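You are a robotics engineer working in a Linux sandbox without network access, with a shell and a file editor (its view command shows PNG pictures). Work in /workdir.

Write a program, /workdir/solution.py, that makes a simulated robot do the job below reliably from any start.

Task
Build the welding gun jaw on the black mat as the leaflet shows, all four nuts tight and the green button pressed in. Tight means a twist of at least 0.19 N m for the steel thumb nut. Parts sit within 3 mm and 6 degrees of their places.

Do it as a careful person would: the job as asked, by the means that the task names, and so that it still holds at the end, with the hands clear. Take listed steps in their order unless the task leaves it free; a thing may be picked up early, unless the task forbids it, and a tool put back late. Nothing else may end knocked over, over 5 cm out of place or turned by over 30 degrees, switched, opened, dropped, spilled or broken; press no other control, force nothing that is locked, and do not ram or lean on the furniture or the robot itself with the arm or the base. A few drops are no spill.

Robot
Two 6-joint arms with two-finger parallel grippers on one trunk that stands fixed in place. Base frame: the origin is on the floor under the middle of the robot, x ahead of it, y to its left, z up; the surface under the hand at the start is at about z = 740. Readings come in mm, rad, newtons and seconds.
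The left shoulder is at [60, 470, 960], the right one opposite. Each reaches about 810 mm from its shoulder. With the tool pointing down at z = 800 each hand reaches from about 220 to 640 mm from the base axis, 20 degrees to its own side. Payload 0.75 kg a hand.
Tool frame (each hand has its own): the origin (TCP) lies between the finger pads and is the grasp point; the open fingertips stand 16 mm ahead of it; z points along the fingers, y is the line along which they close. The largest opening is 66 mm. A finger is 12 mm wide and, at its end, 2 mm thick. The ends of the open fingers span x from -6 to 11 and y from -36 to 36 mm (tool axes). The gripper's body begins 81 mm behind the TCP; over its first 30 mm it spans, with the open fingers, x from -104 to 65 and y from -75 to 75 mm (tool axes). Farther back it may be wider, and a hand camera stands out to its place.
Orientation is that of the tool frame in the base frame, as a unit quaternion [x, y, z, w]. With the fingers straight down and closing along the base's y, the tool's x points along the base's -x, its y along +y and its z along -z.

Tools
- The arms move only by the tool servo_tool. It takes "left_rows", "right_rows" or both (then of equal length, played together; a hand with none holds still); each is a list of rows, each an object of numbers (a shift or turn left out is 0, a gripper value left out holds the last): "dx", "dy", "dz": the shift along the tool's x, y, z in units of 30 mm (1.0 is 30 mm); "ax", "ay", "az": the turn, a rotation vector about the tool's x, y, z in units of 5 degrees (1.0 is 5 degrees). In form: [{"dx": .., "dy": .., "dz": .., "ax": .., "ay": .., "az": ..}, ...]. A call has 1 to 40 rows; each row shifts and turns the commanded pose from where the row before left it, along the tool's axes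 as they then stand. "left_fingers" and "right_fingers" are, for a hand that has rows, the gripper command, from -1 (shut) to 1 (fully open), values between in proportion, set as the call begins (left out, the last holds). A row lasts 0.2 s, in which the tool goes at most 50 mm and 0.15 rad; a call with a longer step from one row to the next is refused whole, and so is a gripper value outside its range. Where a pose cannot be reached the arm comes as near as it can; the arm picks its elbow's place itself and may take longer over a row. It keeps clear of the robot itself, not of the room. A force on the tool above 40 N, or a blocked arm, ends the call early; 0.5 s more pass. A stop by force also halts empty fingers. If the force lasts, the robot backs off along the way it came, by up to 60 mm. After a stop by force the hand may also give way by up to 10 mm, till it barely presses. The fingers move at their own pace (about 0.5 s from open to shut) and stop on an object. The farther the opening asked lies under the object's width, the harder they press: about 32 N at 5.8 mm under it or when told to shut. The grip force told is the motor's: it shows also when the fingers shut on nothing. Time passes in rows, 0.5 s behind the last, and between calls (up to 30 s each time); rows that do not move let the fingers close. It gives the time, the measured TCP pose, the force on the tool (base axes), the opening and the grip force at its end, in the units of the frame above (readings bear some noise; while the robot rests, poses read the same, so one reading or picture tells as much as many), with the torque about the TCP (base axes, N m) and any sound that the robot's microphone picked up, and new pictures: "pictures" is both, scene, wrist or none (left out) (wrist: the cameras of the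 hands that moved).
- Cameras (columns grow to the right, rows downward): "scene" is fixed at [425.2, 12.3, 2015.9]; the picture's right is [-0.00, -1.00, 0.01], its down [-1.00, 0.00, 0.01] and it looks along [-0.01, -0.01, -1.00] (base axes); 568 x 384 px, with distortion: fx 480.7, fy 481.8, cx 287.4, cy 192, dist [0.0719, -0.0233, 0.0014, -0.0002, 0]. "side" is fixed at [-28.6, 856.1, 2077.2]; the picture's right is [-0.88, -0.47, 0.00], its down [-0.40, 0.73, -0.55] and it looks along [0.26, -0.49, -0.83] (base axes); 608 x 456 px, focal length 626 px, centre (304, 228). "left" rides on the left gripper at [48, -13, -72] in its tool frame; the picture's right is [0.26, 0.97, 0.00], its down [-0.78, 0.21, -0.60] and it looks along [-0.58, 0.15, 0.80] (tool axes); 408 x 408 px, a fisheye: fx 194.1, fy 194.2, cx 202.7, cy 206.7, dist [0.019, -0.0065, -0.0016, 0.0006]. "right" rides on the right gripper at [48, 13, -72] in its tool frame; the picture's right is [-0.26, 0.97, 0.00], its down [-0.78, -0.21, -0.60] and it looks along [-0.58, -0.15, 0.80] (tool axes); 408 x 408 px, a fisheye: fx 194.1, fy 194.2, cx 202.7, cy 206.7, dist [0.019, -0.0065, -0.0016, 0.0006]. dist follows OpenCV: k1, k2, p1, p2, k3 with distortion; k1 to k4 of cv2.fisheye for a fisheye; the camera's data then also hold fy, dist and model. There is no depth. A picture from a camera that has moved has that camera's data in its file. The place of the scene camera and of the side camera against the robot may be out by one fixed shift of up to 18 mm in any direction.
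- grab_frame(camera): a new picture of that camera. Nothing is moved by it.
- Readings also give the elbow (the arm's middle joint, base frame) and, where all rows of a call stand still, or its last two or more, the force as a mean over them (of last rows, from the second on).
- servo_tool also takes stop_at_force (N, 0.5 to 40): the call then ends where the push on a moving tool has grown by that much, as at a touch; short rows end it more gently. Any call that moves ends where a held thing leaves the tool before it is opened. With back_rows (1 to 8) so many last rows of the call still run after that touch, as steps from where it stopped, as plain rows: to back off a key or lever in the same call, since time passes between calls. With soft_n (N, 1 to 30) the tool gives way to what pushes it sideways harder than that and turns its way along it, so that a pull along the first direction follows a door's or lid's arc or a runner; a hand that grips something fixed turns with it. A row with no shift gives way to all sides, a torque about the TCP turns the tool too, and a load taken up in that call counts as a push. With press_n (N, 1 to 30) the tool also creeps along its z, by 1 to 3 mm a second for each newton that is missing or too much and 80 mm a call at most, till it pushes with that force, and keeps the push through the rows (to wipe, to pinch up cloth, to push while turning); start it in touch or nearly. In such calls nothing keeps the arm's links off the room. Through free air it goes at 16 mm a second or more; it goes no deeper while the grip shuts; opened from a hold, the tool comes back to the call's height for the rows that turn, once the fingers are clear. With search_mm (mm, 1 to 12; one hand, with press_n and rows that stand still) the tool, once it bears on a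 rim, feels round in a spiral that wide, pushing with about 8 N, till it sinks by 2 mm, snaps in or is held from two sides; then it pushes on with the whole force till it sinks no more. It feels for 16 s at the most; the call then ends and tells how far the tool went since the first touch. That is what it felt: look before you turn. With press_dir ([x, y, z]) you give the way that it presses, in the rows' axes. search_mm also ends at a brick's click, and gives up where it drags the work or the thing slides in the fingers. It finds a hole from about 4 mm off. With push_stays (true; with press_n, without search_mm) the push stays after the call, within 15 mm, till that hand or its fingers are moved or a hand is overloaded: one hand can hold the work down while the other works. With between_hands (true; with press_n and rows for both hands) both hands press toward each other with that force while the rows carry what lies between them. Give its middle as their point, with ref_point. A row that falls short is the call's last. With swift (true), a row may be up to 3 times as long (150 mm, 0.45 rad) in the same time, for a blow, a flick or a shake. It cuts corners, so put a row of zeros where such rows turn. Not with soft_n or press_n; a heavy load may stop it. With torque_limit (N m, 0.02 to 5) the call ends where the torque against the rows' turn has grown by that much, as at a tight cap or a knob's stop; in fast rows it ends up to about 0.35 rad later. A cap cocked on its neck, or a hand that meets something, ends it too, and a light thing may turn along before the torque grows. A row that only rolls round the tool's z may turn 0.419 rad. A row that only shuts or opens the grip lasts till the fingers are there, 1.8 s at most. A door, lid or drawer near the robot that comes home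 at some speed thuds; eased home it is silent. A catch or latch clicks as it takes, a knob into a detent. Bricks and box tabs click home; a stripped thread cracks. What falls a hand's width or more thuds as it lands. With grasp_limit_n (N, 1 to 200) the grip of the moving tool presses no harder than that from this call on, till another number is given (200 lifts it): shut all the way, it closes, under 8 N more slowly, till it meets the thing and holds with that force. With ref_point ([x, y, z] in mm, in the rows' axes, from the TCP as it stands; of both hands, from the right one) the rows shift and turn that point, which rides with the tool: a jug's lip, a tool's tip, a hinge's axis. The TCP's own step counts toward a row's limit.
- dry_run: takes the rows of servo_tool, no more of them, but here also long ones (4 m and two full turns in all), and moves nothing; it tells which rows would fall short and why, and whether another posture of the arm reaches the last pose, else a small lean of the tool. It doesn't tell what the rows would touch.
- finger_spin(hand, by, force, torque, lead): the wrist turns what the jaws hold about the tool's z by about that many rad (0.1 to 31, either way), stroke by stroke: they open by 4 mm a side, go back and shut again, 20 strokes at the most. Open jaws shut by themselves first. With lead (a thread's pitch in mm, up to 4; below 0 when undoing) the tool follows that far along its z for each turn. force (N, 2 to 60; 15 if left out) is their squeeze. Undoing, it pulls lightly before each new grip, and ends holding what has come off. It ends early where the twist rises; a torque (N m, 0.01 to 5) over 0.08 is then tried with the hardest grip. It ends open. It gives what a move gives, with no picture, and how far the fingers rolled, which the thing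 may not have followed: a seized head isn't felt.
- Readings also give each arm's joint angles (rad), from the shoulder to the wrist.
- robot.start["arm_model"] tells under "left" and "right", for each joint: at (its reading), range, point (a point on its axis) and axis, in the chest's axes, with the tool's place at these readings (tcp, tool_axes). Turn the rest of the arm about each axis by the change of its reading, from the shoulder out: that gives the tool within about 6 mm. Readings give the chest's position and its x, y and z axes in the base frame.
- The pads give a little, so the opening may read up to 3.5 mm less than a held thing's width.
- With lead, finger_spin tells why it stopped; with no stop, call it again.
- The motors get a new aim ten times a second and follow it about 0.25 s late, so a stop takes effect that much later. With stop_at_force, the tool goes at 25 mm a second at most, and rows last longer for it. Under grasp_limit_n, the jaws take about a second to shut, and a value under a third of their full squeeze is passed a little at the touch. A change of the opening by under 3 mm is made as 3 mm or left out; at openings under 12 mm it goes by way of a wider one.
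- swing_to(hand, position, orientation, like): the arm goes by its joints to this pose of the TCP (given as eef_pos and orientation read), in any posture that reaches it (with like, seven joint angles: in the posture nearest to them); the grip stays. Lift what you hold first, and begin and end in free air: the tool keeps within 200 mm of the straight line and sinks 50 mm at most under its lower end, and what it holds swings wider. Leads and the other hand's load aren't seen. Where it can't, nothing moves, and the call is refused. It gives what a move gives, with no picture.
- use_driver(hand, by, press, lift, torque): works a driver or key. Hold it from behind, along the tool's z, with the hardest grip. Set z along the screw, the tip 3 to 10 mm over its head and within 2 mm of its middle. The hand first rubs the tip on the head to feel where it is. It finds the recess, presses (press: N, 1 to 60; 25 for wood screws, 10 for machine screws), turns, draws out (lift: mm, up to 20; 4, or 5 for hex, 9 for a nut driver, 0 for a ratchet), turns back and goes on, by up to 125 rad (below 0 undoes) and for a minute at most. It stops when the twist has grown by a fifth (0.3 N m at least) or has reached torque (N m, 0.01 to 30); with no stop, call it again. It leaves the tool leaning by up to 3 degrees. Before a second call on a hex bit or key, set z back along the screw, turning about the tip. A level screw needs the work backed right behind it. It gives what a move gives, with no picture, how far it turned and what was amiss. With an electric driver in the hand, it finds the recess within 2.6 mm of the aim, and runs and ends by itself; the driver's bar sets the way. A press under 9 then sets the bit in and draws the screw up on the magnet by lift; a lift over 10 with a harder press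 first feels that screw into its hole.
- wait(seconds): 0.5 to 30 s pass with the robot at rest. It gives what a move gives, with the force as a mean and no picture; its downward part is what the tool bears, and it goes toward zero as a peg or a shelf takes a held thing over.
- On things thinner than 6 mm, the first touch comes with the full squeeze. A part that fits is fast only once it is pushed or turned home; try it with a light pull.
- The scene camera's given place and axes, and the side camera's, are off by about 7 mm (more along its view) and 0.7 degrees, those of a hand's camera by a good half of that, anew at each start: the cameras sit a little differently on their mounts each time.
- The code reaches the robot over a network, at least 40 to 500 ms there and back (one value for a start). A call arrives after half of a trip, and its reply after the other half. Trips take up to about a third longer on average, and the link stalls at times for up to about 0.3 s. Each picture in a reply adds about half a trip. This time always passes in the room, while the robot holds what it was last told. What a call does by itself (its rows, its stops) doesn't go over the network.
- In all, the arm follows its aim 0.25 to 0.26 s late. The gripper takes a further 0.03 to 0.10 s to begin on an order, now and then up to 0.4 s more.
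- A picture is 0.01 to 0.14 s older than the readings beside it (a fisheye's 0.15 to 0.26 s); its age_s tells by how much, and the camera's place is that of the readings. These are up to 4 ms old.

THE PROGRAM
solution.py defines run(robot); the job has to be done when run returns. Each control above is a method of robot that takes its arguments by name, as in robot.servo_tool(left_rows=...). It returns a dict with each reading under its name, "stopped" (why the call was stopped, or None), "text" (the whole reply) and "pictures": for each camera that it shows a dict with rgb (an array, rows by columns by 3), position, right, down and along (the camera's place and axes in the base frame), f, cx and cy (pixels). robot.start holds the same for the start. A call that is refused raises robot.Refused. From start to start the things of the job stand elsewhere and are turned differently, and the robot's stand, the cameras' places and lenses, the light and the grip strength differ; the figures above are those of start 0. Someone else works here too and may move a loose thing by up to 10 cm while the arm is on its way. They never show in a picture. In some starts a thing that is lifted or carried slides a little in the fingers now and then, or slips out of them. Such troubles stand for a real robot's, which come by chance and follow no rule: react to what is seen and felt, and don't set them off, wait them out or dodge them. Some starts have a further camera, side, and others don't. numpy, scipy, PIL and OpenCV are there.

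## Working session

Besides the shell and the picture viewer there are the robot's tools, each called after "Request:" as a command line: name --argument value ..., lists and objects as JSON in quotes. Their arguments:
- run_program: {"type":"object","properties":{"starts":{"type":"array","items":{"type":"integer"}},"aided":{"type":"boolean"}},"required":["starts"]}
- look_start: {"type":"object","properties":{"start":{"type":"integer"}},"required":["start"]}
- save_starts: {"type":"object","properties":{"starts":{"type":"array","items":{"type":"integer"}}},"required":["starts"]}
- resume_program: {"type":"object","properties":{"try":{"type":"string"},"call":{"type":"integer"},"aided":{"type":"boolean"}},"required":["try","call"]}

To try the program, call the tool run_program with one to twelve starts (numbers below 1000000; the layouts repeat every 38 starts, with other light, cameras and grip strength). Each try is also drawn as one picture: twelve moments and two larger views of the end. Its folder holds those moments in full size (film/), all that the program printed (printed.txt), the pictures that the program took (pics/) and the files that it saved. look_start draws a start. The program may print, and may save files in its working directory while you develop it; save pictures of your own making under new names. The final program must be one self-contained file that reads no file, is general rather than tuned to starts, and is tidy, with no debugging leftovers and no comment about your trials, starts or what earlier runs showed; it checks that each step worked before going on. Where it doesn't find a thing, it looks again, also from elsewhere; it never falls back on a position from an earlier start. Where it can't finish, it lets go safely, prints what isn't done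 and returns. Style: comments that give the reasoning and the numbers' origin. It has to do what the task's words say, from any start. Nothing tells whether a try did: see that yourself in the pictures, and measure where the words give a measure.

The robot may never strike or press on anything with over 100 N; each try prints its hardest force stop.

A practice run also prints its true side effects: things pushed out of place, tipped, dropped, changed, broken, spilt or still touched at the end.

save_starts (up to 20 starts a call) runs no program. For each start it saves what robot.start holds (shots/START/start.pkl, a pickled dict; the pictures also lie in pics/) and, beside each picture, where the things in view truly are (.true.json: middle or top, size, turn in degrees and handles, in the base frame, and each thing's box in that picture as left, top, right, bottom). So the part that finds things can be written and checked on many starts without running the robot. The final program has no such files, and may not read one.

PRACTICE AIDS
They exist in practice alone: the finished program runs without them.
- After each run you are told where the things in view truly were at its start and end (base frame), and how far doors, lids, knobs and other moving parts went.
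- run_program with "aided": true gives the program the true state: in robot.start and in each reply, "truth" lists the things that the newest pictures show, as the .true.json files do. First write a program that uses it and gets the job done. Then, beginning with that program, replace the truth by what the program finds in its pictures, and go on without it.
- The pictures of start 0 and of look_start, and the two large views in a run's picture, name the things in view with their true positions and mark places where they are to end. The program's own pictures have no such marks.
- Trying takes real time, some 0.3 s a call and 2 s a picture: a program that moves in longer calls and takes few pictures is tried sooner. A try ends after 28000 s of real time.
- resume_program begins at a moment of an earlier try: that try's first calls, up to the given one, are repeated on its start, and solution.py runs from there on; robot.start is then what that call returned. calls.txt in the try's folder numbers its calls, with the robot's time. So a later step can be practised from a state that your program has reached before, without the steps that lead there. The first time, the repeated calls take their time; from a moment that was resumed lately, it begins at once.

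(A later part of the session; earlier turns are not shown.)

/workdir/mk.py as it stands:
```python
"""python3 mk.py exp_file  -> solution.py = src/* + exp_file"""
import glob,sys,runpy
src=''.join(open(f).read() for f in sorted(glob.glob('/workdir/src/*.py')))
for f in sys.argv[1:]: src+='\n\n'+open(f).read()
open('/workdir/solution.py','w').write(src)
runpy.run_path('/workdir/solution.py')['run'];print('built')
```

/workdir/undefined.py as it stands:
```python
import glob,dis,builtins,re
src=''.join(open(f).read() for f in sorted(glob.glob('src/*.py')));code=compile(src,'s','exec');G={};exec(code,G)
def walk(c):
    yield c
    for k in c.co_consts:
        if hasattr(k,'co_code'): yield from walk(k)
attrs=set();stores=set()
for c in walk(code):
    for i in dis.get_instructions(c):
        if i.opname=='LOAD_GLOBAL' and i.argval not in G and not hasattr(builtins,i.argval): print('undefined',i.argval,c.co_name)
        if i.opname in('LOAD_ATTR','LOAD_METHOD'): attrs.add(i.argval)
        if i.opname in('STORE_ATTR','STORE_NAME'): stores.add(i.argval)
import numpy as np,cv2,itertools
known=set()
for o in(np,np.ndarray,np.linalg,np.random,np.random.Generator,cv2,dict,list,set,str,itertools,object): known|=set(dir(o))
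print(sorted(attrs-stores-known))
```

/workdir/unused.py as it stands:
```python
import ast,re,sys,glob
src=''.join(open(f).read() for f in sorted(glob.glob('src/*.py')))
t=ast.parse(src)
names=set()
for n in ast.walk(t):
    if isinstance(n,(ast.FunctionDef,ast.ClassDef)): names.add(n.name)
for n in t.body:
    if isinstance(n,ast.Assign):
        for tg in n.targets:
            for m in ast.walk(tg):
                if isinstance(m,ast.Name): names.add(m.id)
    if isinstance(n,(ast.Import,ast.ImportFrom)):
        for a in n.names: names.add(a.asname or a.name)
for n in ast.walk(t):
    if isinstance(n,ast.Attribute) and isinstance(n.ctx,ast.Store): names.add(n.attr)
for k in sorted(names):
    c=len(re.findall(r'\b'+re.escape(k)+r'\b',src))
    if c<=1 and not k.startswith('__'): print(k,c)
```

Request:
run_program --starts '[157,159,181,188,152,164,175,180,182,183,184]'

```text
start 157: the program ran to its end; ended at 850 s after 236 calls; force stops 0; side effects: none; picture: runs/058_start157/film.png
truly, at the start (base frame, mm): brown insulating strip middle [223.0, -327.0, 744.0], turned 16.0 degrees; white insulating sleeve middle [267.0, 387.0, 756.0], turned 122.0 degrees; white thrust washer middle [559.0, 393.0, 769.0], turned -92.0 degrees; brown insulating washer middle [554.0, 243.0, 768.0], turned -92.0 degrees; brown insulating strip middle [322.0, -475.0, 743.0], turned -81.0 degrees; white insulating sleeve middle [624.0, 387.0, 755.0], turned -79.0 degrees; white thrust washer middle [556.0, 318.0, 769.0], turned -92.0 degrees; brown insulating washer middle [499.0, 245.0, 768.0], turned -92.0 degrees; straight copper arm middle [273.0, 36.0, 749.0], turned -90.0 degrees; brass pivot bush middle [516.0, 193.0, 749.0], turned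 0.0 degrees; hooked copper arm middle [291.0, 353.0, 749.0], turned -83.0 degrees; small air cylinder middle [314.0, -239.0, 754.0], turned -179.0 degrees; steel link pin middle [453.0, 470.0, 751.0], turned -172.0 degrees; black spacer middle [454.0, 231.0, 767.0], turned 160.0 degrees; blue handle plate middle [496.0, -358.0, 760.0], turned -63.0 degrees; green trigger button middle [559.0, 51.0, 749.0], turned 125.0 degrees
truly, at the end (base frame, mm): brown insulating strip middle [231.0, -326.0, 745.0], turned 12.0 degrees; white insulating sleeve middle [409.0, 21.0, 766.0], turned 100.0 degrees; white thrust washer middle [559.0, 393.0, 769.0], turned -92.0 degrees; brown insulating washer middle [554.0, 243.0, 768.0], turned -92.0 degrees; brown insulating strip middle [322.0, -475.0, 743.0], turned -81.0 degrees; white insulating sleeve middle [406.0, 116.0, 766.0], turned -110.0 degrees; white thrust washer middle [460.0, -3.0, 754.0], turned -119.0 degrees; brown insulating washer middle [499.0, 245.0, 768.0], turned -92.0 degrees; straight copper arm middle [273.0, 36.0, 749.0], turned -90.0 degrees; brass pivot bush middle [459.0, -3.0, 766.0], turned -30.0 degrees; hooked copper arm middle [291.0, 353.0, 749.0], turned -83.0 degrees; small air cylinder middle [314.0, -239.0, 754.0], turned -179.0 degrees; steel link pin middle [453.0, 470.0, 751.0], turned -172.0 degrees; black spacer middle [454.0, 231.0, 767.0], turned 160.0 degrees; blue handle plate middle [496.0, -358.0, 760.0], turned -63.0 degrees; green trigger button middle [559.0, 51.0, 749.0], turned 125.0 degrees
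gave up there is no way to move the brown strip
end 850 ['brown strip (step 5)', 'straight arm (step 6)', 'hooked arm (step 7)'] [0, 0, 0, 0]

start 159: the program ran to its end; ended at 1866 s after 564 calls; force stops 0; side effects: none; picture: runs/058_start159/film.png
truly, at the start (base frame, mm): brown insulating strip middle [368.0, -297.0, 755.0], turned -90.0 degrees; white insulating sleeve middle [578.0, 377.0, 773.0], turned 71.0 degrees; white thrust washer middle [630.0, 437.0, 769.0], turned -90.0 degrees; brown insulating washer middle [630.0, 287.0, 768.0], turned -90.0 degrees; brown insulating strip middle [426.0, -297.0, 755.0], turned -90.0 degrees; white insulating sleeve middle [511.0, 423.0, 773.0], turned -95.0 degrees; white thrust washer middle [630.0, 362.0, 769.0], turned -90.0 degrees; brown insulating washer middle [575.0, 287.0, 768.0], turned -90.0 degrees; straight copper arm middle [403.0, -19.0, 749.0], turned -75.0 degrees; brass pivot bush middle [348.0, 357.0, 773.0], turned -156.0 degrees; hooked copper arm middle [384.0, 329.0, 749.0], turned -89.0 degrees; small air cylinder middle [526.0, -245.0, 754.0], turned -115.0 degrees; steel link pin middle [489.0, 229.0, 747.0], turned 173.0 degrees; black spacer middle [354.0, 168.0, 749.0], turned 114.0 degrees; blue handle plate middle [720.0, -283.0, 760.0], turned 143.0 degrees; green trigger button middle [710.0, 397.0, 749.0], turned -130.0 degrees
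truly, at the end (base frame, mm): brown insulating strip middle [460.0, 168.0, 778.0], turned -91.0 degrees; white insulating sleeve middle [461.0, 215.0, 766.0], turned 67.0 degrees; white thrust washer middle [509.0, 94.0, 778.0], turned -167.0 degrees; brown insulating washer middle [630.0, 287.0, 768.0], turned -90.0 degrees; brown insulating strip middle [460.0, 168.0, 754.0], turned 90.0 degrees; white insulating sleeve middle [460.0, 120.0, 766.0], turned -159.0 degrees; white thrust washer middle [509.0, 95.0, 754.0], turned -121.0 degrees; brown insulating washer middle [528.0, 237.0, 753.0], turned 98.0 degrees; straight copper arm middle [466.0, 87.0, 766.0], turned -92.0 degrees; brass pivot bush middle [509.0, 95.0, 766.0], turned 31.0 degrees; hooked copper arm middle [530.0, 56.0, 766.0], turned -91.0 degrees; small air cylinder middle [560.0, 158.0, 765.0], turned -90.0 degrees; steel link pin middle [560.0, 94.0, 769.0], turned 174.0 degrees; blue handle plate middle [512.0, 152.0, 801.0], turned -91.0 degrees; green trigger button middle [710.0, 397.0, 749.0], turned -130.0 degrees; steel thumb nut middle [664.0, 502.0, 748.0], turned 89.0 degrees
gave up the left hand was stopped: stopped in row 8 (left hand): the held thing left the tool; the commanded pose is now the measured one; there is no way to move the brown washer
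end 1866 ['brown washer (step 14)', 'brown washer (step 15)', 'thumb nut (step 16)'] [0, 0, 0, 0]

start 181: the program ran to its end; ended at 3178 s after 1046 calls; force stops 0; side effects: none; picture: runs/058_start181/film.png
truly, at the start (base frame, mm): brown insulating strip middle [392.0, -427.0, 755.0], turned -106.0 degrees; white insulating sleeve middle [481.0, 167.0, 773.0], turned 149.0 degrees; white thrust washer middle [630.0, 287.0, 769.0], turned -90.0 degrees; brown insulating washer middle [630.0, 137.0, 768.0], turned -90.0 degrees; brown insulating strip middle [448.0, -444.0, 755.0], turned -106.0 degrees; white insulating sleeve middle [329.0, 4.0, 755.0], turned 42.0 degrees; white thrust washer middle [630.0, 212.0, 769.0], turned -90.0 degrees; brown insulating washer middle [575.0, 137.0, 768.0], turned -90.0 degrees; straight copper arm middle [411.0, -148.0, 749.0], turned -76.0 degrees; brass pivot bush middle [682.0, 344.0, 755.0], turned -85.0 degrees; hooked copper arm middle [355.0, 288.0, 749.0], turned -83.0 degrees; small air cylinder middle [517.0, -437.0, 754.0], turned -86.0 degrees; steel link pin middle [437.0, 64.0, 751.0], turned 33.0 degrees; black spacer middle [686.0, 107.0, 749.0], turned -93.0 degrees; blue handle plate middle [672.0, -474.0, 760.0], turned 82.0 degrees; green trigger button middle [678.0, -100.0, 749.0], turned 174.0 degrees
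truly, at the end (base frame, mm): brown insulating strip middle [509.0, -23.0, 778.0], turned -93.0 degrees; white insulating sleeve middle [510.0, 25.0, 766.0], turned 109.0 degrees; white thrust washer middle [556.0, -97.0, 778.0], turned -166.0 degrees; brown insulating washer middle [506.0, -70.0, 791.0], turned 177.0 degrees; brown insulating strip middle [508.0, -23.0, 754.0], turned 87.0 degrees; white insulating sleeve middle [506.0, -71.0, 766.0], turned 21.0 degrees; white thrust washer middle [556.0, -96.0, 754.0], turned 177.0 degrees; brown insulating washer middle [510.0, 25.0, 791.0], turned -138.0 degrees; straight copper arm middle [514.0, -103.0, 766.0], turned -92.0 degrees; brass pivot bush middle [556.0, -97.0, 766.0], turned 15.0 degrees; hooked copper arm middle [576.0, -136.0, 766.0], turned -93.0 degrees; small air cylinder middle [608.0, -35.0, 765.0], turned -92.0 degrees; black spacer middle [611.0, 26.0, 772.0], turned -145.0 degrees; blue handle plate middle [559.0, -38.0, 801.0], turned -92.0 degrees; green trigger button middle [604.0, -29.0, 792.0], turned 68.0 degrees; steel thumb nut middle [610.0, 26.0, 797.0], turned 27.0 degrees
Going on although the right hand was stopped: stopped in row 7 (right hand): the held thing left the tool; the commanded pose is now the measured one
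end 3178 [] [0.21, 0.23, 0.28, 0.31]

start 188: the program ran to its end; ended at 2672 s after 841 calls; force stops 0; side effects: none; picture: runs/058_start188/film.png
truly, at the start (base frame, mm): brown insulating strip middle [265.0, -454.0, 755.0], turned -90.0 degrees; white insulating sleeve middle [379.0, 210.0, 773.0], turned -113.0 degrees; white thrust washer middle [536.0, 305.0, 769.0], turned -89.0 degrees; brown insulating washer middle [537.0, 155.0, 768.0], turned -89.0 degrees; brown insulating strip middle [323.0, -453.0, 755.0], turned -90.0 degrees; white insulating sleeve middle [233.0, 150.0, 746.0], turned 130.0 degrees; white thrust washer middle [537.0, 230.0, 769.0], turned -89.0 degrees; brown insulating washer middle [482.0, 155.0, 768.0], turned -89.0 degrees; straight copper arm middle [350.0, -161.0, 749.0], turned -90.0 degrees; brass pivot bush middle [217.0, 231.0, 755.0], turned -17.0 degrees; hooked copper arm middle [269.0, 178.0, 749.0], turned -90.0 degrees; small air cylinder middle [402.0, -454.0, 754.0], turned -78.0 degrees; steel link pin middle [573.0, 67.0, 751.0], turned 137.0 degrees; black spacer middle [423.0, 131.0, 767.0], turned 38.0 degrees; blue handle plate middle [541.0, -463.0, 760.0], turned -83.0 degrees; green trigger button middle [212.0, -29.0, 749.0], turned -121.0 degrees
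truly, at the end (base frame, mm): brown insulating strip middle [406.0, -29.0, 778.0], turned 89.0 degrees; white thrust washer middle [455.0, -102.0, 778.0], turned -151.0 degrees; brown insulating washer middle [405.0, -76.0, 791.0], turned -136.0 degrees; brown insulating strip middle [405.0, -29.0, 754.0], turned -91.0 degrees; white insulating sleeve middle [405.0, -76.0, 766.0], turned 20.0 degrees; white thrust washer middle [455.0, -101.0, 754.0], turned -150.0 degrees; brown insulating washer middle [406.0, 20.0, 791.0], turned -135.0 degrees; straight copper arm middle [412.0, -109.0, 766.0], turned -91.0 degrees; brass pivot bush middle [455.0, -101.0, 766.0], turned 89.0 degrees; hooked copper arm middle [476.0, -140.0, 766.0], turned -91.0 degrees; small air cylinder middle [505.0, -38.0, 765.0], turned -91.0 degrees; steel link pin middle [504.0, -102.0, 769.0], turned 58.0 degrees; black spacer middle [506.0, 23.0, 772.0], turned -94.0 degrees; blue handle plate middle [457.0, -42.0, 801.0], turned -91.0 degrees; green trigger button middle [501.0, -31.0, 792.0], turned 102.0 degrees; steel thumb nut middle [454.0, -102.0, 797.0], turned 159.0 degrees
end 2672 [] [0.41, 0.35, 0.32, 0.3]

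start 152: the program ran to its end; ended at 3280 s after 995 calls; force stops 0; side effects: none; picture: runs/058_start152/film.png
truly, at the start (base frame, mm): brown insulating strip middle [347.0, -335.0, 755.0], turned -81.0 degrees; white insulating sleeve middle [719.0, 367.0, 755.0], turned 10.0 degrees; white thrust washer middle [630.0, 337.0, 769.0], turned -90.0 degrees; brown insulating washer middle [630.0, 187.0, 768.0], turned -90.0 degrees; brown insulating strip middle [405.0, -326.0, 755.0], turned -81.0 degrees; white insulating sleeve middle [351.0, 378.0, 773.0], turned 22.0 degrees; white thrust washer middle [630.0, 262.0, 769.0], turned -90.0 degrees; brown insulating washer middle [575.0, 187.0, 768.0], turned -90.0 degrees; straight copper arm middle [383.0, -45.0, 749.0], turned -106.0 degrees; brass pivot bush middle [394.0, 166.0, 749.0], turned 56.0 degrees; hooked copper arm middle [361.0, 273.0, 749.0], turned -92.0 degrees; small air cylinder middle [467.0, -346.0, 754.0], turned -96.0 degrees; steel link pin middle [660.0, 388.0, 751.0], turned 123.0 degrees; black spacer middle [481.0, 134.0, 749.0], turned 95.0 degrees; blue handle plate middle [617.0, -384.0, 760.0], turned -160.0 degrees; green trigger button middle [671.0, 88.0, 749.0], turned 108.0 degrees
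truly, at the end (base frame, mm): brown insulating strip middle [505.0, 21.0, 778.0], turned 89.0 degrees; white insulating sleeve middle [505.0, 70.0, 766.0], turned 22.0 degrees; white thrust washer middle [554.0, -50.0, 778.0], turned -17.0 degrees; brown insulating washer middle [503.0, -25.0, 791.0], turned -121.0 degrees; brown insulating strip middle [505.0, 22.0, 754.0], turned -90.0 degrees; white thrust washer middle [554.0, -49.0, 754.0], turned -153.0 degrees; brown insulating washer middle [504.0, 70.0, 791.0], turned -105.0 degrees; straight copper arm middle [512.0, -58.0, 766.0], turned -91.0 degrees; hooked copper arm middle [575.0, -89.0, 766.0], turned -92.0 degrees; small air cylinder middle [604.0, 12.0, 765.0], turned -90.0 degrees; steel link pin middle [604.0, -52.0, 769.0], turned 99.0 degrees; black spacer middle [605.0, 74.0, 772.0], turned 20.0 degrees; blue handle plate middle [556.0, 9.0, 801.0], turned -90.0 degrees; green trigger button middle [600.0, 20.0, 792.0], turned 44.0 degrees; steel thumb nut middle [504.0, 70.0, 802.0], turned -108.0 degrees; steel thumb nut middle [554.0, -50.0, 797.0], turned -116.0 degrees
end 3279 [] [0.31, 0.34, 0.31, 0.29]

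start 164: the program ran to its end; ended at 3205 s after 977 calls; force stops 0; side effects: none; picture: runs/058_start164/film.png
truly, at the start (base frame, mm): brown insulating strip middle [343.0, -239.0, 755.0], turned -90.0 degrees; white insulating sleeve middle [554.0, 586.0, 755.0], turned 26.0 degrees; white thrust washer middle [616.0, 504.0, 769.0], turned -91.0 degrees; brown insulating washer middle [614.0, 354.0, 768.0], turned -91.0 degrees; brown insulating strip middle [401.0, -239.0, 755.0], turned -90.0 degrees; white insulating sleeve middle [688.0, 512.0, 755.0], turned -16.0 degrees; white thrust washer middle [615.0, 429.0, 769.0], turned -91.0 degrees; brown insulating washer middle [559.0, 355.0, 768.0], turned -91.0 degrees; straight copper arm middle [366.0, 80.0, 749.0], turned -86.0 degrees; brass pivot bush middle [394.0, 541.0, 749.0], turned 91.0 degrees; hooked copper arm middle [365.0, 428.0, 749.0], turned -91.0 degrees; small air cylinder middle [472.0, -210.0, 754.0], turned -93.0 degrees; steel link pin middle [675.0, 290.0, 751.0], turned -65.0 degrees; black spacer middle [516.0, 554.0, 749.0], turned 27.0 degrees; blue handle plate middle [602.0, -180.0, 760.0], turned -171.0 degrees; green trigger button middle [722.0, 358.0, 749.0], turned -36.0 degrees
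truly, at the end (base frame, mm): brown insulating strip middle [505.0, 172.0, 778.0], turned -90.0 degrees; white insulating sleeve middle [504.0, 125.0, 766.0], turned -22.0 degrees; white thrust washer middle [554.0, 99.0, 778.0], turned -154.0 degrees; brown insulating washer middle [503.0, 125.0, 791.0], turned -93.0 degrees; brown insulating strip middle [504.0, 173.0, 754.0], turned -89.0 degrees; white insulating sleeve middle [505.0, 220.0, 766.0], turned -23.0 degrees; white thrust washer middle [554.0, 100.0, 754.0], turned -124.0 degrees; brown insulating washer middle [504.0, 220.0, 791.0], turned -154.0 degrees; straight copper arm middle [512.0, 91.0, 766.0], turned -90.0 degrees; brass pivot bush middle [554.0, 100.0, 766.0], turned -44.0 degrees; hooked copper arm middle [575.0, 61.0, 766.0], turned -91.0 degrees; small air cylinder middle [603.0, 163.0, 765.0], turned -90.0 degrees; steel link pin middle [603.0, 99.0, 769.0], turned -62.0 degrees; black spacer middle [604.0, 224.0, 772.0], turned 41.0 degrees; blue handle plate middle [556.0, 158.0, 801.0], turned -90.0 degrees; green trigger button middle [600.0, 169.0, 792.0], turned 50.0 degrees
end 3205 [] [0.3, 0.38, 0.34, 0.28]

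start 175: the program ran to its end; ended at 2215 s after 743 calls; force stops 0; side effects: none; picture: runs/058_start175/film.png
truly, at the start (base frame, mm): brown insulating strip middle [299.0, -389.0, 755.0], turned -93.0 degrees; white insulating sleeve middle [589.0, 432.0, 755.0], turned 21.0 degrees; white thrust washer middle [580.0, 337.0, 769.0], turned -90.0 degrees; brown insulating washer middle [580.0, 187.0, 768.0], turned -90.0 degrees; brown insulating strip middle [357.0, -392.0, 755.0], turned -93.0 degrees; white insulating sleeve middle [456.0, 142.0, 755.0], turned 67.0 degrees; white thrust washer middle [580.0, 262.0, 769.0], turned -90.0 degrees; brown insulating washer middle [525.0, 187.0, 768.0], turned -90.0 degrees; straight copper arm middle [276.0, -53.0, 749.0], turned -91.0 degrees; brass pivot bush middle [345.0, 131.0, 755.0], turned 121.0 degrees; hooked copper arm middle [311.0, 227.0, 749.0], turned 78.0 degrees; small air cylinder middle [423.0, -396.0, 754.0], turned -89.0 degrees; steel link pin middle [476.0, 414.0, 751.0], turned -17.0 degrees; black spacer middle [647.0, 363.0, 749.0], turned 168.0 degrees; blue handle plate middle [573.0, -391.0, 760.0], turned -119.0 degrees; green trigger button middle [678.0, 248.0, 749.0], turned -63.0 degrees
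truly, at the end (base frame, mm): brown insulating strip middle [456.0, 23.0, 778.0], turned -91.0 degrees; white insulating sleeve middle [455.0, -24.0, 766.0], turned -24.0 degrees; white thrust washer middle [505.0, -50.0, 778.0], turned -136.0 degrees; brown insulating washer middle [454.0, -24.0, 791.0], turned -166.0 degrees; brown insulating strip middle [455.0, 23.0, 754.0], turned 91.0 degrees; white insulating sleeve middle [456.0, 71.0, 766.0], turned 113.0 degrees; white thrust washer middle [504.0, -49.0, 754.0], turned -76.0 degrees; brown insulating washer middle [455.0, 71.0, 791.0], turned -121.0 degrees; straight copper arm middle [461.0, -57.0, 766.0], turned -91.0 degrees; brass pivot bush middle [504.0, -49.0, 766.0], turned 104.0 degrees; hooked copper arm middle [527.0, -88.0, 766.0], turned -91.0 degrees; small air cylinder middle [555.0, 14.0, 765.0], turned -90.0 degrees; steel link pin middle [555.0, -50.0, 769.0], turned -105.0 degrees; black spacer middle [556.0, 75.0, 772.0], turned 77.0 degrees; blue handle plate middle [506.0, 9.0, 801.0], turned -91.0 degrees; green trigger button middle [550.0, 20.0, 792.0], turned -94.0 degrees
end 2215 [] [0.31, 0.3, 0.34, 0.24]

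start 180: the program ran to its end; ended at 2854 s after 798 calls; force stops 0; side effects: none; picture: runs/058_start180/film.png
truly, at the start (base frame, mm): brown insulating strip middle [281.0, -325.0, 755.0], turned -70.0 degrees; white insulating sleeve middle [599.0, 435.0, 755.0], turned -60.0 degrees; white thrust washer middle [530.0, 387.0, 769.0], turned -90.0 degrees; brown insulating washer middle [530.0, 237.0, 768.0], turned -90.0 degrees; brown insulating strip middle [335.0, -305.0, 755.0], turned -70.0 degrees; white insulating sleeve middle [333.0, 192.0, 746.0], turned 46.0 degrees; white thrust washer middle [530.0, 312.0, 769.0], turned -90.0 degrees; brown insulating washer middle [475.0, 237.0, 768.0], turned -90.0 degrees; straight copper arm middle [243.0, -60.0, 749.0], turned 79.0 degrees; brass pivot bush middle [428.0, 474.0, 755.0], turned -135.0 degrees; hooked copper arm middle [274.0, 262.0, 749.0], turned -88.0 degrees; small air cylinder middle [430.0, -302.0, 754.0], turned -88.0 degrees; steel link pin middle [246.0, 437.0, 751.0], turned -56.0 degrees; black spacer middle [436.0, 261.0, 767.0], turned 174.0 degrees; blue handle plate middle [569.0, -343.0, 760.0], turned -56.0 degrees; green trigger button middle [621.0, 385.0, 749.0], turned 144.0 degrees
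truly, at the end (base frame, mm): brown insulating strip middle [405.0, 73.0, 778.0], turned 90.0 degrees; white insulating sleeve middle [404.0, 120.0, 766.0], turned -113.0 degrees; brown insulating washer middle [404.0, 25.0, 791.0], turned -137.0 degrees; brown insulating strip middle [404.0, 72.0, 754.0], turned 89.0 degrees; white insulating sleeve middle [404.0, 25.0, 766.0], turned 158.0 degrees; brown insulating washer middle [403.0, 120.0, 791.0], turned -167.0 degrees; straight copper arm middle [411.0, -7.0, 766.0], turned -91.0 degrees; brass pivot bush middle [455.0, 1.0, 766.0], turned 87.0 degrees; hooked copper arm middle [476.0, -38.0, 766.0], turned -91.0 degrees; small air cylinder middle [504.0, 64.0, 765.0], turned -89.0 degrees; steel link pin middle [505.0, 0.0, 769.0], turned 111.0 degrees; black spacer middle [504.0, 126.0, 772.0], turned 113.0 degrees; blue handle plate middle [455.0, 59.0, 801.0], turned -90.0 degrees; green trigger button middle [499.0, 70.0, 792.0], turned 115.0 degrees; steel thumb nut middle [503.0, 126.0, 797.0], turned -178.0 degrees; steel thumb nut middle [455.0, 1.0, 797.0], turned 69.0 degrees
end 2854 [] [0.3, 0.28, 0.26, 0.26]

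start 182: the program ran to its end; ended at 2391 s after 754 calls; force stops 0; side effects: none; picture: runs/058_start182/film.png
truly, at the start (base frame, mm): brown insulating strip middle [258.0, -408.0, 755.0], turned -86.0 degrees; white insulating sleeve middle [393.0, 368.0, 755.0], turned 25.0 degrees; white thrust washer middle [530.0, 287.0, 769.0], turned -90.0 degrees; brown insulating washer middle [530.0, 137.0, 768.0], turned -90.0 degrees; brown insulating strip middle [316.0, -403.0, 755.0], turned -86.0 degrees; white insulating sleeve middle [349.0, 248.0, 773.0], turned -135.0 degrees; white thrust washer middle [530.0, 212.0, 769.0], turned -90.0 degrees; brown insulating washer middle [475.0, 137.0, 768.0], turned -90.0 degrees; straight copper arm middle [257.0, -122.0, 749.0], turned -84.0 degrees; brass pivot bush middle [584.0, -53.0, 755.0], turned -87.0 degrees; hooked copper arm middle [269.0, 200.0, 749.0], turned -84.0 degrees; small air cylinder middle [402.0, -385.0, 754.0], turned -90.0 degrees; steel link pin middle [357.0, 380.0, 751.0], turned -56.0 degrees; black spacer middle [352.0, 309.0, 767.0], turned -135.0 degrees; blue handle plate middle [559.0, -453.0, 760.0], turned -15.0 degrees; green trigger button middle [585.0, 45.0, 749.0], turned -178.0 degrees
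truly, at the end (base frame, mm): brown insulating strip middle [407.0, -26.0, 778.0], turned -91.0 degrees; white insulating sleeve middle [406.0, -74.0, 766.0], turned -113.0 degrees; white thrust washer middle [456.0, -99.0, 778.0], turned 179.0 degrees; brown insulating washer middle [405.0, -74.0, 791.0], turned -135.0 degrees; brown insulating strip middle [405.0, -25.0, 754.0], turned -90.0 degrees; white thrust washer middle [456.0, -98.0, 754.0], turned -151.0 degrees; brown insulating washer middle [405.0, 22.0, 791.0], turned -151.0 degrees; straight copper arm middle [414.0, -105.0, 766.0], turned -90.0 degrees; brass pivot bush middle [456.0, -99.0, 766.0], turned -45.0 degrees; hooked copper arm middle [477.0, -137.0, 766.0], turned -91.0 degrees; small air cylinder middle [505.0, -35.0, 765.0], turned -90.0 degrees; steel link pin middle [505.0, -99.0, 769.0], turned 107.0 degrees; black spacer middle [506.0, 26.0, 772.0], turned 14.0 degrees; blue handle plate middle [457.0, -40.0, 801.0], turned -90.0 degrees; green trigger button middle [501.0, -29.0, 792.0], turned -147.0 degrees; steel thumb nut middle [506.0, 26.0, 797.0], turned -47.0 degrees
end 2391 [] [0.31, 0.33, 0.34, 0.33]

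start 183: the program ran to its end; ended at 2630 s after 896 calls; force stops 0; side effects: none; picture: runs/058_start183/film.png
truly, at the start (base frame, mm): brown insulating strip middle [353.0, -421.0, 755.0], turned -99.0 degrees; white insulating sleeve middle [571.0, 348.0, 755.0], turned 79.0 degrees; white thrust washer middle [630.0, 287.0, 769.0], turned -90.0 degrees; brown insulating washer middle [630.0, 137.0, 768.0], turned -90.0 degrees; brown insulating strip middle [410.0, -430.0, 755.0], turned -99.0 degrees; white insulating sleeve middle [518.0, 211.0, 773.0], turned 20.0 degrees; white thrust washer middle [630.0, 212.0, 769.0], turned -90.0 degrees; brown insulating washer middle [575.0, 137.0, 768.0], turned -90.0 degrees; straight copper arm middle [375.0, -167.0, 749.0], turned -80.0 degrees; brass pivot bush middle [355.0, -79.0, 773.0], turned 20.0 degrees; hooked copper arm middle [371.0, 184.0, 749.0], turned -89.0 degrees; small air cylinder middle [481.0, -427.0, 754.0], turned -89.0 degrees; steel link pin middle [400.0, 20.0, 751.0], turned 132.0 degrees; black spacer middle [366.0, 103.0, 749.0], turned 91.0 degrees; blue handle plate middle [606.0, -446.0, 760.0], turned -178.0 degrees; green trigger button middle [519.0, 341.0, 749.0], turned 14.0 degrees
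truly, at the end (base frame, mm): brown insulating strip middle [506.0, -27.0, 778.0], turned -91.0 degrees; white insulating sleeve middle [504.0, -74.0, 766.0], turned 23.0 degrees; white thrust washer middle [554.0, -99.0, 778.0], turned 177.0 degrees; brown insulating washer middle [504.0, -74.0, 791.0], turned -76.0 degrees; brown insulating strip middle [504.0, -26.0, 754.0], turned 89.0 degrees; white insulating sleeve middle [505.0, 22.0, 766.0], turned 21.0 degrees; white thrust washer middle [554.0, -98.0, 754.0], turned 178.0 degrees; brown insulating washer middle [505.0, 22.0, 791.0], turned -136.0 degrees; straight copper arm middle [513.0, -105.0, 766.0], turned -90.0 degrees; brass pivot bush middle [554.0, -99.0, 766.0], turned -7.0 degrees; hooked copper arm middle [575.0, -138.0, 766.0], turned -92.0 degrees; small air cylinder middle [605.0, -36.0, 765.0], turned -90.0 degrees; black spacer middle [605.0, 26.0, 772.0], turned 108.0 degrees; blue handle plate middle [556.0, -40.0, 801.0], turned -90.0 degrees; green trigger button middle [600.0, -29.0, 792.0], turned -17.0 degrees; steel thumb nut middle [504.0, -74.0, 802.0], turned 54.0 degrees
end 2630 [] [0.28, 0.29, 0.35, 0.33]

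start 184: the program ran to its end; ended at 3032 s after 1036 calls; force stops 0; side effects: none; picture: runs/058_start184/film.png
truly, at the start (base frame, mm): brown insulating strip middle [330.0, -285.0, 755.0], turned -88.0 degrees; white insulating sleeve middle [479.0, 369.0, 773.0], turned 164.0 degrees; white thrust washer middle [580.0, 387.0, 769.0], turned -90.0 degrees; brown insulating washer middle [580.0, 237.0, 768.0], turned -90.0 degrees; brown insulating strip middle [388.0, -283.0, 755.0], turned -88.0 degrees; white insulating sleeve middle [533.0, 316.0, 773.0], turned 30.0 degrees; white thrust washer middle [580.0, 312.0, 769.0], turned -90.0 degrees; brown insulating washer middle [525.0, 237.0, 768.0], turned -90.0 degrees; straight copper arm middle [334.0, 15.0, 749.0], turned -84.0 degrees; brass pivot bush middle [499.0, 184.0, 750.0], turned 154.0 degrees; hooked copper arm middle [314.0, 304.0, 749.0], turned -88.0 degrees; small air cylinder middle [452.0, -300.0, 754.0], turned 105.0 degrees; steel link pin middle [450.0, 472.0, 751.0], turned 142.0 degrees; black spacer middle [309.0, 244.0, 749.0], turned 68.0 degrees; blue handle plate middle [603.0, -347.0, 760.0], turned -16.0 degrees; green trigger button middle [545.0, 444.0, 749.0], turned -69.0 degrees
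truly, at the end (base frame, mm): brown insulating strip middle [452.0, 72.0, 778.0], turned 91.0 degrees; white insulating sleeve middle [452.0, 26.0, 766.0], turned 113.0 degrees; white thrust washer middle [502.0, 1.0, 778.0], turned -150.0 degrees; brown insulating washer middle [451.0, 26.0, 791.0], turned -121.0 degrees; brown insulating strip middle [451.0, 74.0, 754.0], turned -89.0 degrees; white insulating sleeve middle [451.0, 121.0, 766.0], turned 23.0 degrees; white thrust washer middle [502.0, 2.0, 754.0], turned -149.0 degrees; brown insulating washer middle [450.0, 120.0, 791.0], turned -152.0 degrees; straight copper arm middle [461.0, -6.0, 766.0], turned -89.0 degrees; brass pivot bush middle [502.0, 1.0, 766.0], turned 166.0 degrees; hooked copper arm middle [524.0, -37.0, 766.0], turned -89.0 degrees; small air cylinder middle [550.0, 65.0, 765.0], turned -90.0 degrees; black spacer middle [550.0, 127.0, 772.0], turned 36.0 degrees; blue handle plate middle [503.0, 59.0, 801.0], turned -89.0 degrees; green trigger button middle [546.0, 71.0, 792.0], turned -158.0 degrees; steel thumb nut middle [451.0, 26.0, 802.0], turned 129.0 degrees
Going on although the left hand was stopped: stopped in row 4 (left hand): the held thing left the tool; the commanded pose is now the measured one
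end 3032 [] [0.28, 0.24, 0.24, 0.25]
```

```bash
cd /workdir && python3 mk.py && wc -l solution.py && python3 unused.py; python3 undefined.py; cat tr.sh seg.sh; ls runs/058* | head -40
```

```text
built
3192 solution.py
['Refused', 'servo_tool', 'start', 'stop', 'swing_to']
#!/bin/bash
# troubles per run
for d in runs/$1_start${2:-*}; do echo "== $d"; awk '/ SEAT /{s=$4; w=$0} /TROUBLE/{m=$0; sub(/.*TROUBLE /,"",m); sub(/stopped in row [0-9]+ \((left|right) hand\): /,"",m); sub(/; the commanded.*/,"",m); sub(/hand was stopped: /,"",m); printf "%s%s s%s %s | ", $1,"]",s,m} END{print ""}' $d/log.txt | cut -c1-${3:-900}; done
#!/bin/bash
# seg.sh run from to [all]
f=runs/$1/log.txt
awk -v a=$2 -v b=$3 '{c=substr($1,2)+0} c>=a&&c<=b' $f | grep -v "None stops so far" | ( [ -z "$4" ] && grep -v ' o[0-9]* [lr] ' || cat ) | cut -c1-${W:-170}
runs/058_start152:
calls.txt
cf_30.pkl
cf_32.pkl
cf_34.pkl
cf_37.pkl
cf_39.pkl
cf_41.pkl
cf_43.pkl
cf_45.pkl
cf_47.pkl
cf_59.pkl
cf_78.pkl
ck_109_386.5.pkl
ck_124_432.2.pkl
ck_153_529.3.pkl
ck_167_559.0.pkl
ck_185_619.1.pkl
ck_213_703.8.pkl
ck_242_788.6.pkl
ck_256_831.8.pkl
ck_274_884.2.pkl
ck_290_932.5.pkl
ck_338_1090.5.pkl
ck_339_1091.6.pkl
ck_394_1294.3.pkl
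ck_395_1295.5.pkl
ck_411_1337.6.pkl
ck_426_1378.0.pkl
ck_452_1466.4.pkl
ck_45_196.8.pkl
ck_529_1735.1.pkl
ck_555_1809.4.pkl
ck_620_2017.4.pkl
ck_648_2097.3.pkl
ck_699_2306.1.pkl
ck_714_2350.1.pkl
ck_74_288.9.pkl
ck_903_3035.7.pkl
ck_93_342.5.pkl
```

```bash
cd /workdir && ./tr.sh 058 "*" 1200; tail -n 40 runs/058_start157/log.txt | cut -c1-200
```

```text
== runs/058_start152
[365] s12 the handle plate does not go on | [927] s19 the green button has swung in the fingers | 
== runs/058_start157
[142] s4 there is no way to move the brown strip | [154] s4 there is no way to move the brown strip | [166] s4 there is no way to move the brown strip | [178] s4 there is no way to move the brown strip | [190] s4 there is no way to move the brown strip | [202] s4 there is no way to move the brown strip | [214] s4 there is no way to move the brown strip | [226] s4 there is no way to move the brown strip | [226] s4 there is no way to move the brown strip | 
== runs/058_start159
[55] s0 the left the held thing left the tool | [291] s9 the left the held thing left the tool | [325] s9 the air cylinder has moved | [456] s12 the left the held thing left the tool | [493] s13 the left the held thing left the tool | [508] s13 there is no way to move the brown washer | [516] s13 there is no way to move the brown washer | [524] s13 there is no way to move the brown washer | [532] s13 there is no way to move the brown washer | [540] s13 there is no way to move the brown washer | [548] s13 there is no way to move the brown washer | [556] s13 there is no way to move the brown washer | [556] s13 the left the held thing left the tool | 
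== runs/058_start164
[288] s9 the air cylinder has moved | [334] s9 the left the held thing left the tool | [744] s17 the fingers have lost the nut | [899] s19 the green button has swung in the fingers | 
== runs/058_start175

== runs/058_start180

== runs/058_start181
[38] s0 the left the held thing left the tool | [1013] s19 the right the held thing left the tool | [1044] s19 the right the held thing left the tool | 
== runs/058_start182
[167] s6 the thumb nut has moved | [321] s11 the base plate is not where it was | 
== runs/058_start183

== runs/058_start184
[156] s5 the straight arm has moved | [250] s8 the brown strip does not go on | [292] s8 the brown strip does not go on | [1028] s19 the left the held thing left the tool | [1028] s19 the left the held thing left the tool | 
== runs/058_start188
[506] s16 the thumb nut has moved | 
[201 716s]    o104 r 0.92 s0.8 n5 F[ 3.86  1.83 -1.55] w65.9 z845 cpu0.0
[202 725s]    o105 r 0.96 s1.0 n3 F[-2.11 -2.89  0.08] w65.9 z847 cpu0.0
[202 725s]   plan NONE cpu0.2
[202 725s]   plan NONE cpu0.7
[202 725s]   plan NONE cpu0.7
[202 725s]   plan NONE cpu0.8
[202 725s]   plan NONE cpu1.0
[202 725s]   TROUBLE there is no way to move the brown strip
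[206 733s]    o106 r 0.91 s0.8 n4 F[ 0.26  0.8  -3.35] w65.9 z887 cpu0.0
[209 747s]    o107 l 0.93 s1.2 n4 F[-6.01  4.77 -0.58] w65.9 z874 cpu0.0
[210 750s]    o108 l 0.90 s1.0 n2 F[-3.43  3.39 -0.33] w65.9 z873 cpu0.0
[210 750s]   WORK at [407.7 119.8] -88.6 cpu0.3
[213 763s]    o109 r 0.93 s0.8 n5 F[ 3.47  2.01 -1.79] w65.9 z845 cpu0.0
[214 771s]    o110 r 0.97 s1.2 n3 F[-1.91 -3.07  1.  ] w65.9 z846 cpu0.0
[214 771s]   plan NONE cpu0.2
[214 771s]   plan NONE cpu0.7
[214 771s]   plan NONE cpu0.7
[214 771s]   plan NONE cpu0.8
[214 771s]   plan NONE cpu1.0
[214 771s]   TROUBLE there is no way to move the brown strip
[218 780s]    o111 r 0.92 s1.1 n4 F[ 0.01  0.74 -3.7 ] w65.9 z886 cpu0.0
[221 793s]    o112 l 0.92 s0.5 n4 F[-5.23  4.62 -0.25] w65.9 z874 cpu0.0
[222 797s]    o113 l 0.89 s0.7 n2 F[-3.19  3.57  0.36] w65.9 z873 cpu0.0
[222 797s]   WORK at [407.7 119.8] -88.6 cpu0.3
[225 809s]    o114 r 0.92 s0.9 n5 F[ 3.59  1.92 -1.56] w65.9 z845 cpu0.0
[226 817s]    o115 r 0.96 s0.9 n3 F[-1.5  -2.33  0.88] w65.9 z846 cpu0.0
[226 817s]   plan NONE cpu0.2
[226 817s]   plan NONE cpu0.6
[226 817s]   plan NONE cpu0.7
[226 817s]   plan NONE cpu0.8
[226 817s]   plan NONE cpu0.9
[226 817s]   TROUBLE there is no way to move the brown strip
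[226 817s]   TROUBLE there is no way to move the brown strip
[226 817s] GAVE UP there is no way to move the brown strip
[226 817s] CHECKPOINT fail
[230 826s]    o116 r 0.92 s0.8 n4 F[ 0.63  0.54 -3.44] w65.9 z884 cpu0.0
[233 839s]    o117 l 0.93 s0.6 n4 F[-5.9   5.16 -0.44] w65.9 z873 cpu0.0
[234 843s]    o118 l 0.91 s0.7 n3 F[-0.11  0.66 -2.19] w65.9 z875 cpu0.0
[234 843s]   WORK at [407.7 119.7] -88.6 cpu0.3
[236 850s] DONE ['brown strip (step 5)', 'straight arm (step 6)', 'hooked arm (step 7)', 'white washer (step 8)', 'brown strip (step 9)', 'air cylinder (step 10)', 'black spacer (step 11)', 'link pin 
```

```bash
cd /workdir && tail -n 70 runs/058_start159/log.txt | grep -v ' o[0-9]* [lr] ' | cut -c1-200; wc -l src/*; for d in runs/058_start*; do echo $d $(wc -l < $d/calls.txt) $(tail -n1 $d/calls.txt | cut -c1-40) $(ls $d/pics | wc -l); done
```

```text
[522 1749s]   WORK at [461.3 217.7] -90.8 cpu0.2
[524 1756s]   confirm brown washer True [530. 238. 750.] [('washer', 25, 0.78, 52), ('washer', 20, 0.79, 26), ('washer', 10, 0.71, 0)] cpu0.5
[524 1756s]   plan NONE cpu0.4
[524 1756s]   plan NONE cpu0.5
[524 1756s]   plan NONE cpu0.5
[524 1756s]   plan NONE cpu0.6
[524 1756s]   plan NONE cpu0.6
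[524 1756s]   TROUBLE there is no way to move the brown washer
[530 1772s]   WORK at [461.3 217.6] -90.8 cpu0.2
[532 1779s]   confirm brown washer True [529. 239. 750.] [('washer', 23, 0.69, 55), ('washer', 11, 0.75, 27), ('washer', 10, 0.7, 0)] cpu0.2
[532 1779s]   plan NONE cpu0.4
[532 1779s]   plan NONE cpu0.4
[532 1779s]   plan NONE cpu0.5
[532 1779s]   plan NONE cpu0.5
[532 1779s]   plan NONE cpu0.5
[532 1779s]   TROUBLE there is no way to move the brown washer
[538 1794s]   WORK at [461.3 217.7] -90.9 cpu0.2
[540 1801s]   confirm brown washer True [530. 239. 751.] [('washer', 23, 0.73, 53), ('washer', 21, 0.75, 37), ('washer', 7, 0.64, 1)] cpu0.4
[540 1801s]   plan NONE cpu0.3
[540 1801s]   plan NONE cpu0.4
[540 1801s]   plan NONE cpu0.4
[540 1801s]   plan NONE cpu0.5
[540 1801s]   plan NONE cpu0.5
[540 1801s]   TROUBLE there is no way to move the brown washer
[546 1816s]   WORK at [461.4 217.7] -90.8 cpu0.2
[548 1823s]   confirm brown washer True [531. 237. 747.] [('washer', 27, 0.7, 39), ('washer', 26, 0.64, 57), ('washer', 11, 0.68, 0)] cpu0.4
[548 1823s]   plan NONE cpu0.2
[548 1823s]   plan NONE cpu0.3
[548 1823s]   plan NONE cpu0.3
[548 1823s]   plan NONE cpu0.3
[548 1823s]   plan NONE cpu0.4
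[548 1823s]   TROUBLE there is no way to move the brown washer
[554 1838s]   WORK at [461.3 217.6] -90.8 cpu0.2
[556 1845s]   confirm brown washer True [529. 239. 750.] [('washer', 18, 0.72, 52), ('washer', 13, 0.71, 0), ('washer', 13, 0.73, 29)] cpu0.2
[556 1845s]   plan NONE cpu0.4
[556 1845s]   plan NONE cpu0.4
[556 1845s]   plan NONE cpu0.4
[556 1845s]   plan NONE cpu0.5
[556 1845s]   plan NONE cpu0.5
[556 1845s]   TROUBLE there is no way to move the brown washer
[556 1845s]   TROUBLE the left hand was stopped: stopped in row 8 (left hand): the held thing left the tool; the commanded pose is now the measured one; there is no way to move the brown washer
[556 1845s] GAVE UP the left hand was stopped: stopped in row 8 (left hand): the held thing left the tool; the commanded pose is now the measured one; there is no way to move the brown washer
[556 1845s] CHECKPOINT fail
[562 1860s]   WORK at [461.2 217.7] -90.8 cpu0.2
[564 1866s] DONE ['brown washer (step 14)', 'brown washer (step 15)', 'thumb nut (step 16)', 'thumb nut (step 17)', 'thumb nut (step 18)', 'thumb nut (step 19)', 'green button (step 20)'] cpu 136.6528
   252 src/a_geometry.py
   155 src/b_camera.py
   131 src/c_parts.py
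   224 src/d_belief.py
   335 src/e_arm.py
   122 src/f_eyes.py
   596 src/g_finder.py
   281 src/h_planner.py
   371 src/i_hands.py
   713 src/j_build.py
    12 src/k_main.py
  3192 total
runs/058_start152 995 995 3279.4 s swing_to 1086
runs/058_start157 236 236 850.1 s swing_to 294
runs/058_start159 564 564 1866.1 s swing_to 784
runs/058_start164 977 977 3205.1 s swing_to 1120
runs/058_start175 743 743 2214.8 s swing_to 858
runs/058_start180 798 798 2853.6 s swing_to 878
runs/058_start181 1046 1046 3177.9 s swing_to 1128
runs/058_start182 754 754 2391.0 s swing_to 876
runs/058_start183 896 896 2629.8 s swing_to 980
runs/058_start184 1036 1036 3031.5 s swing_to 1134
runs/058_start188 841 841 2671.9 s swing_to 964
```

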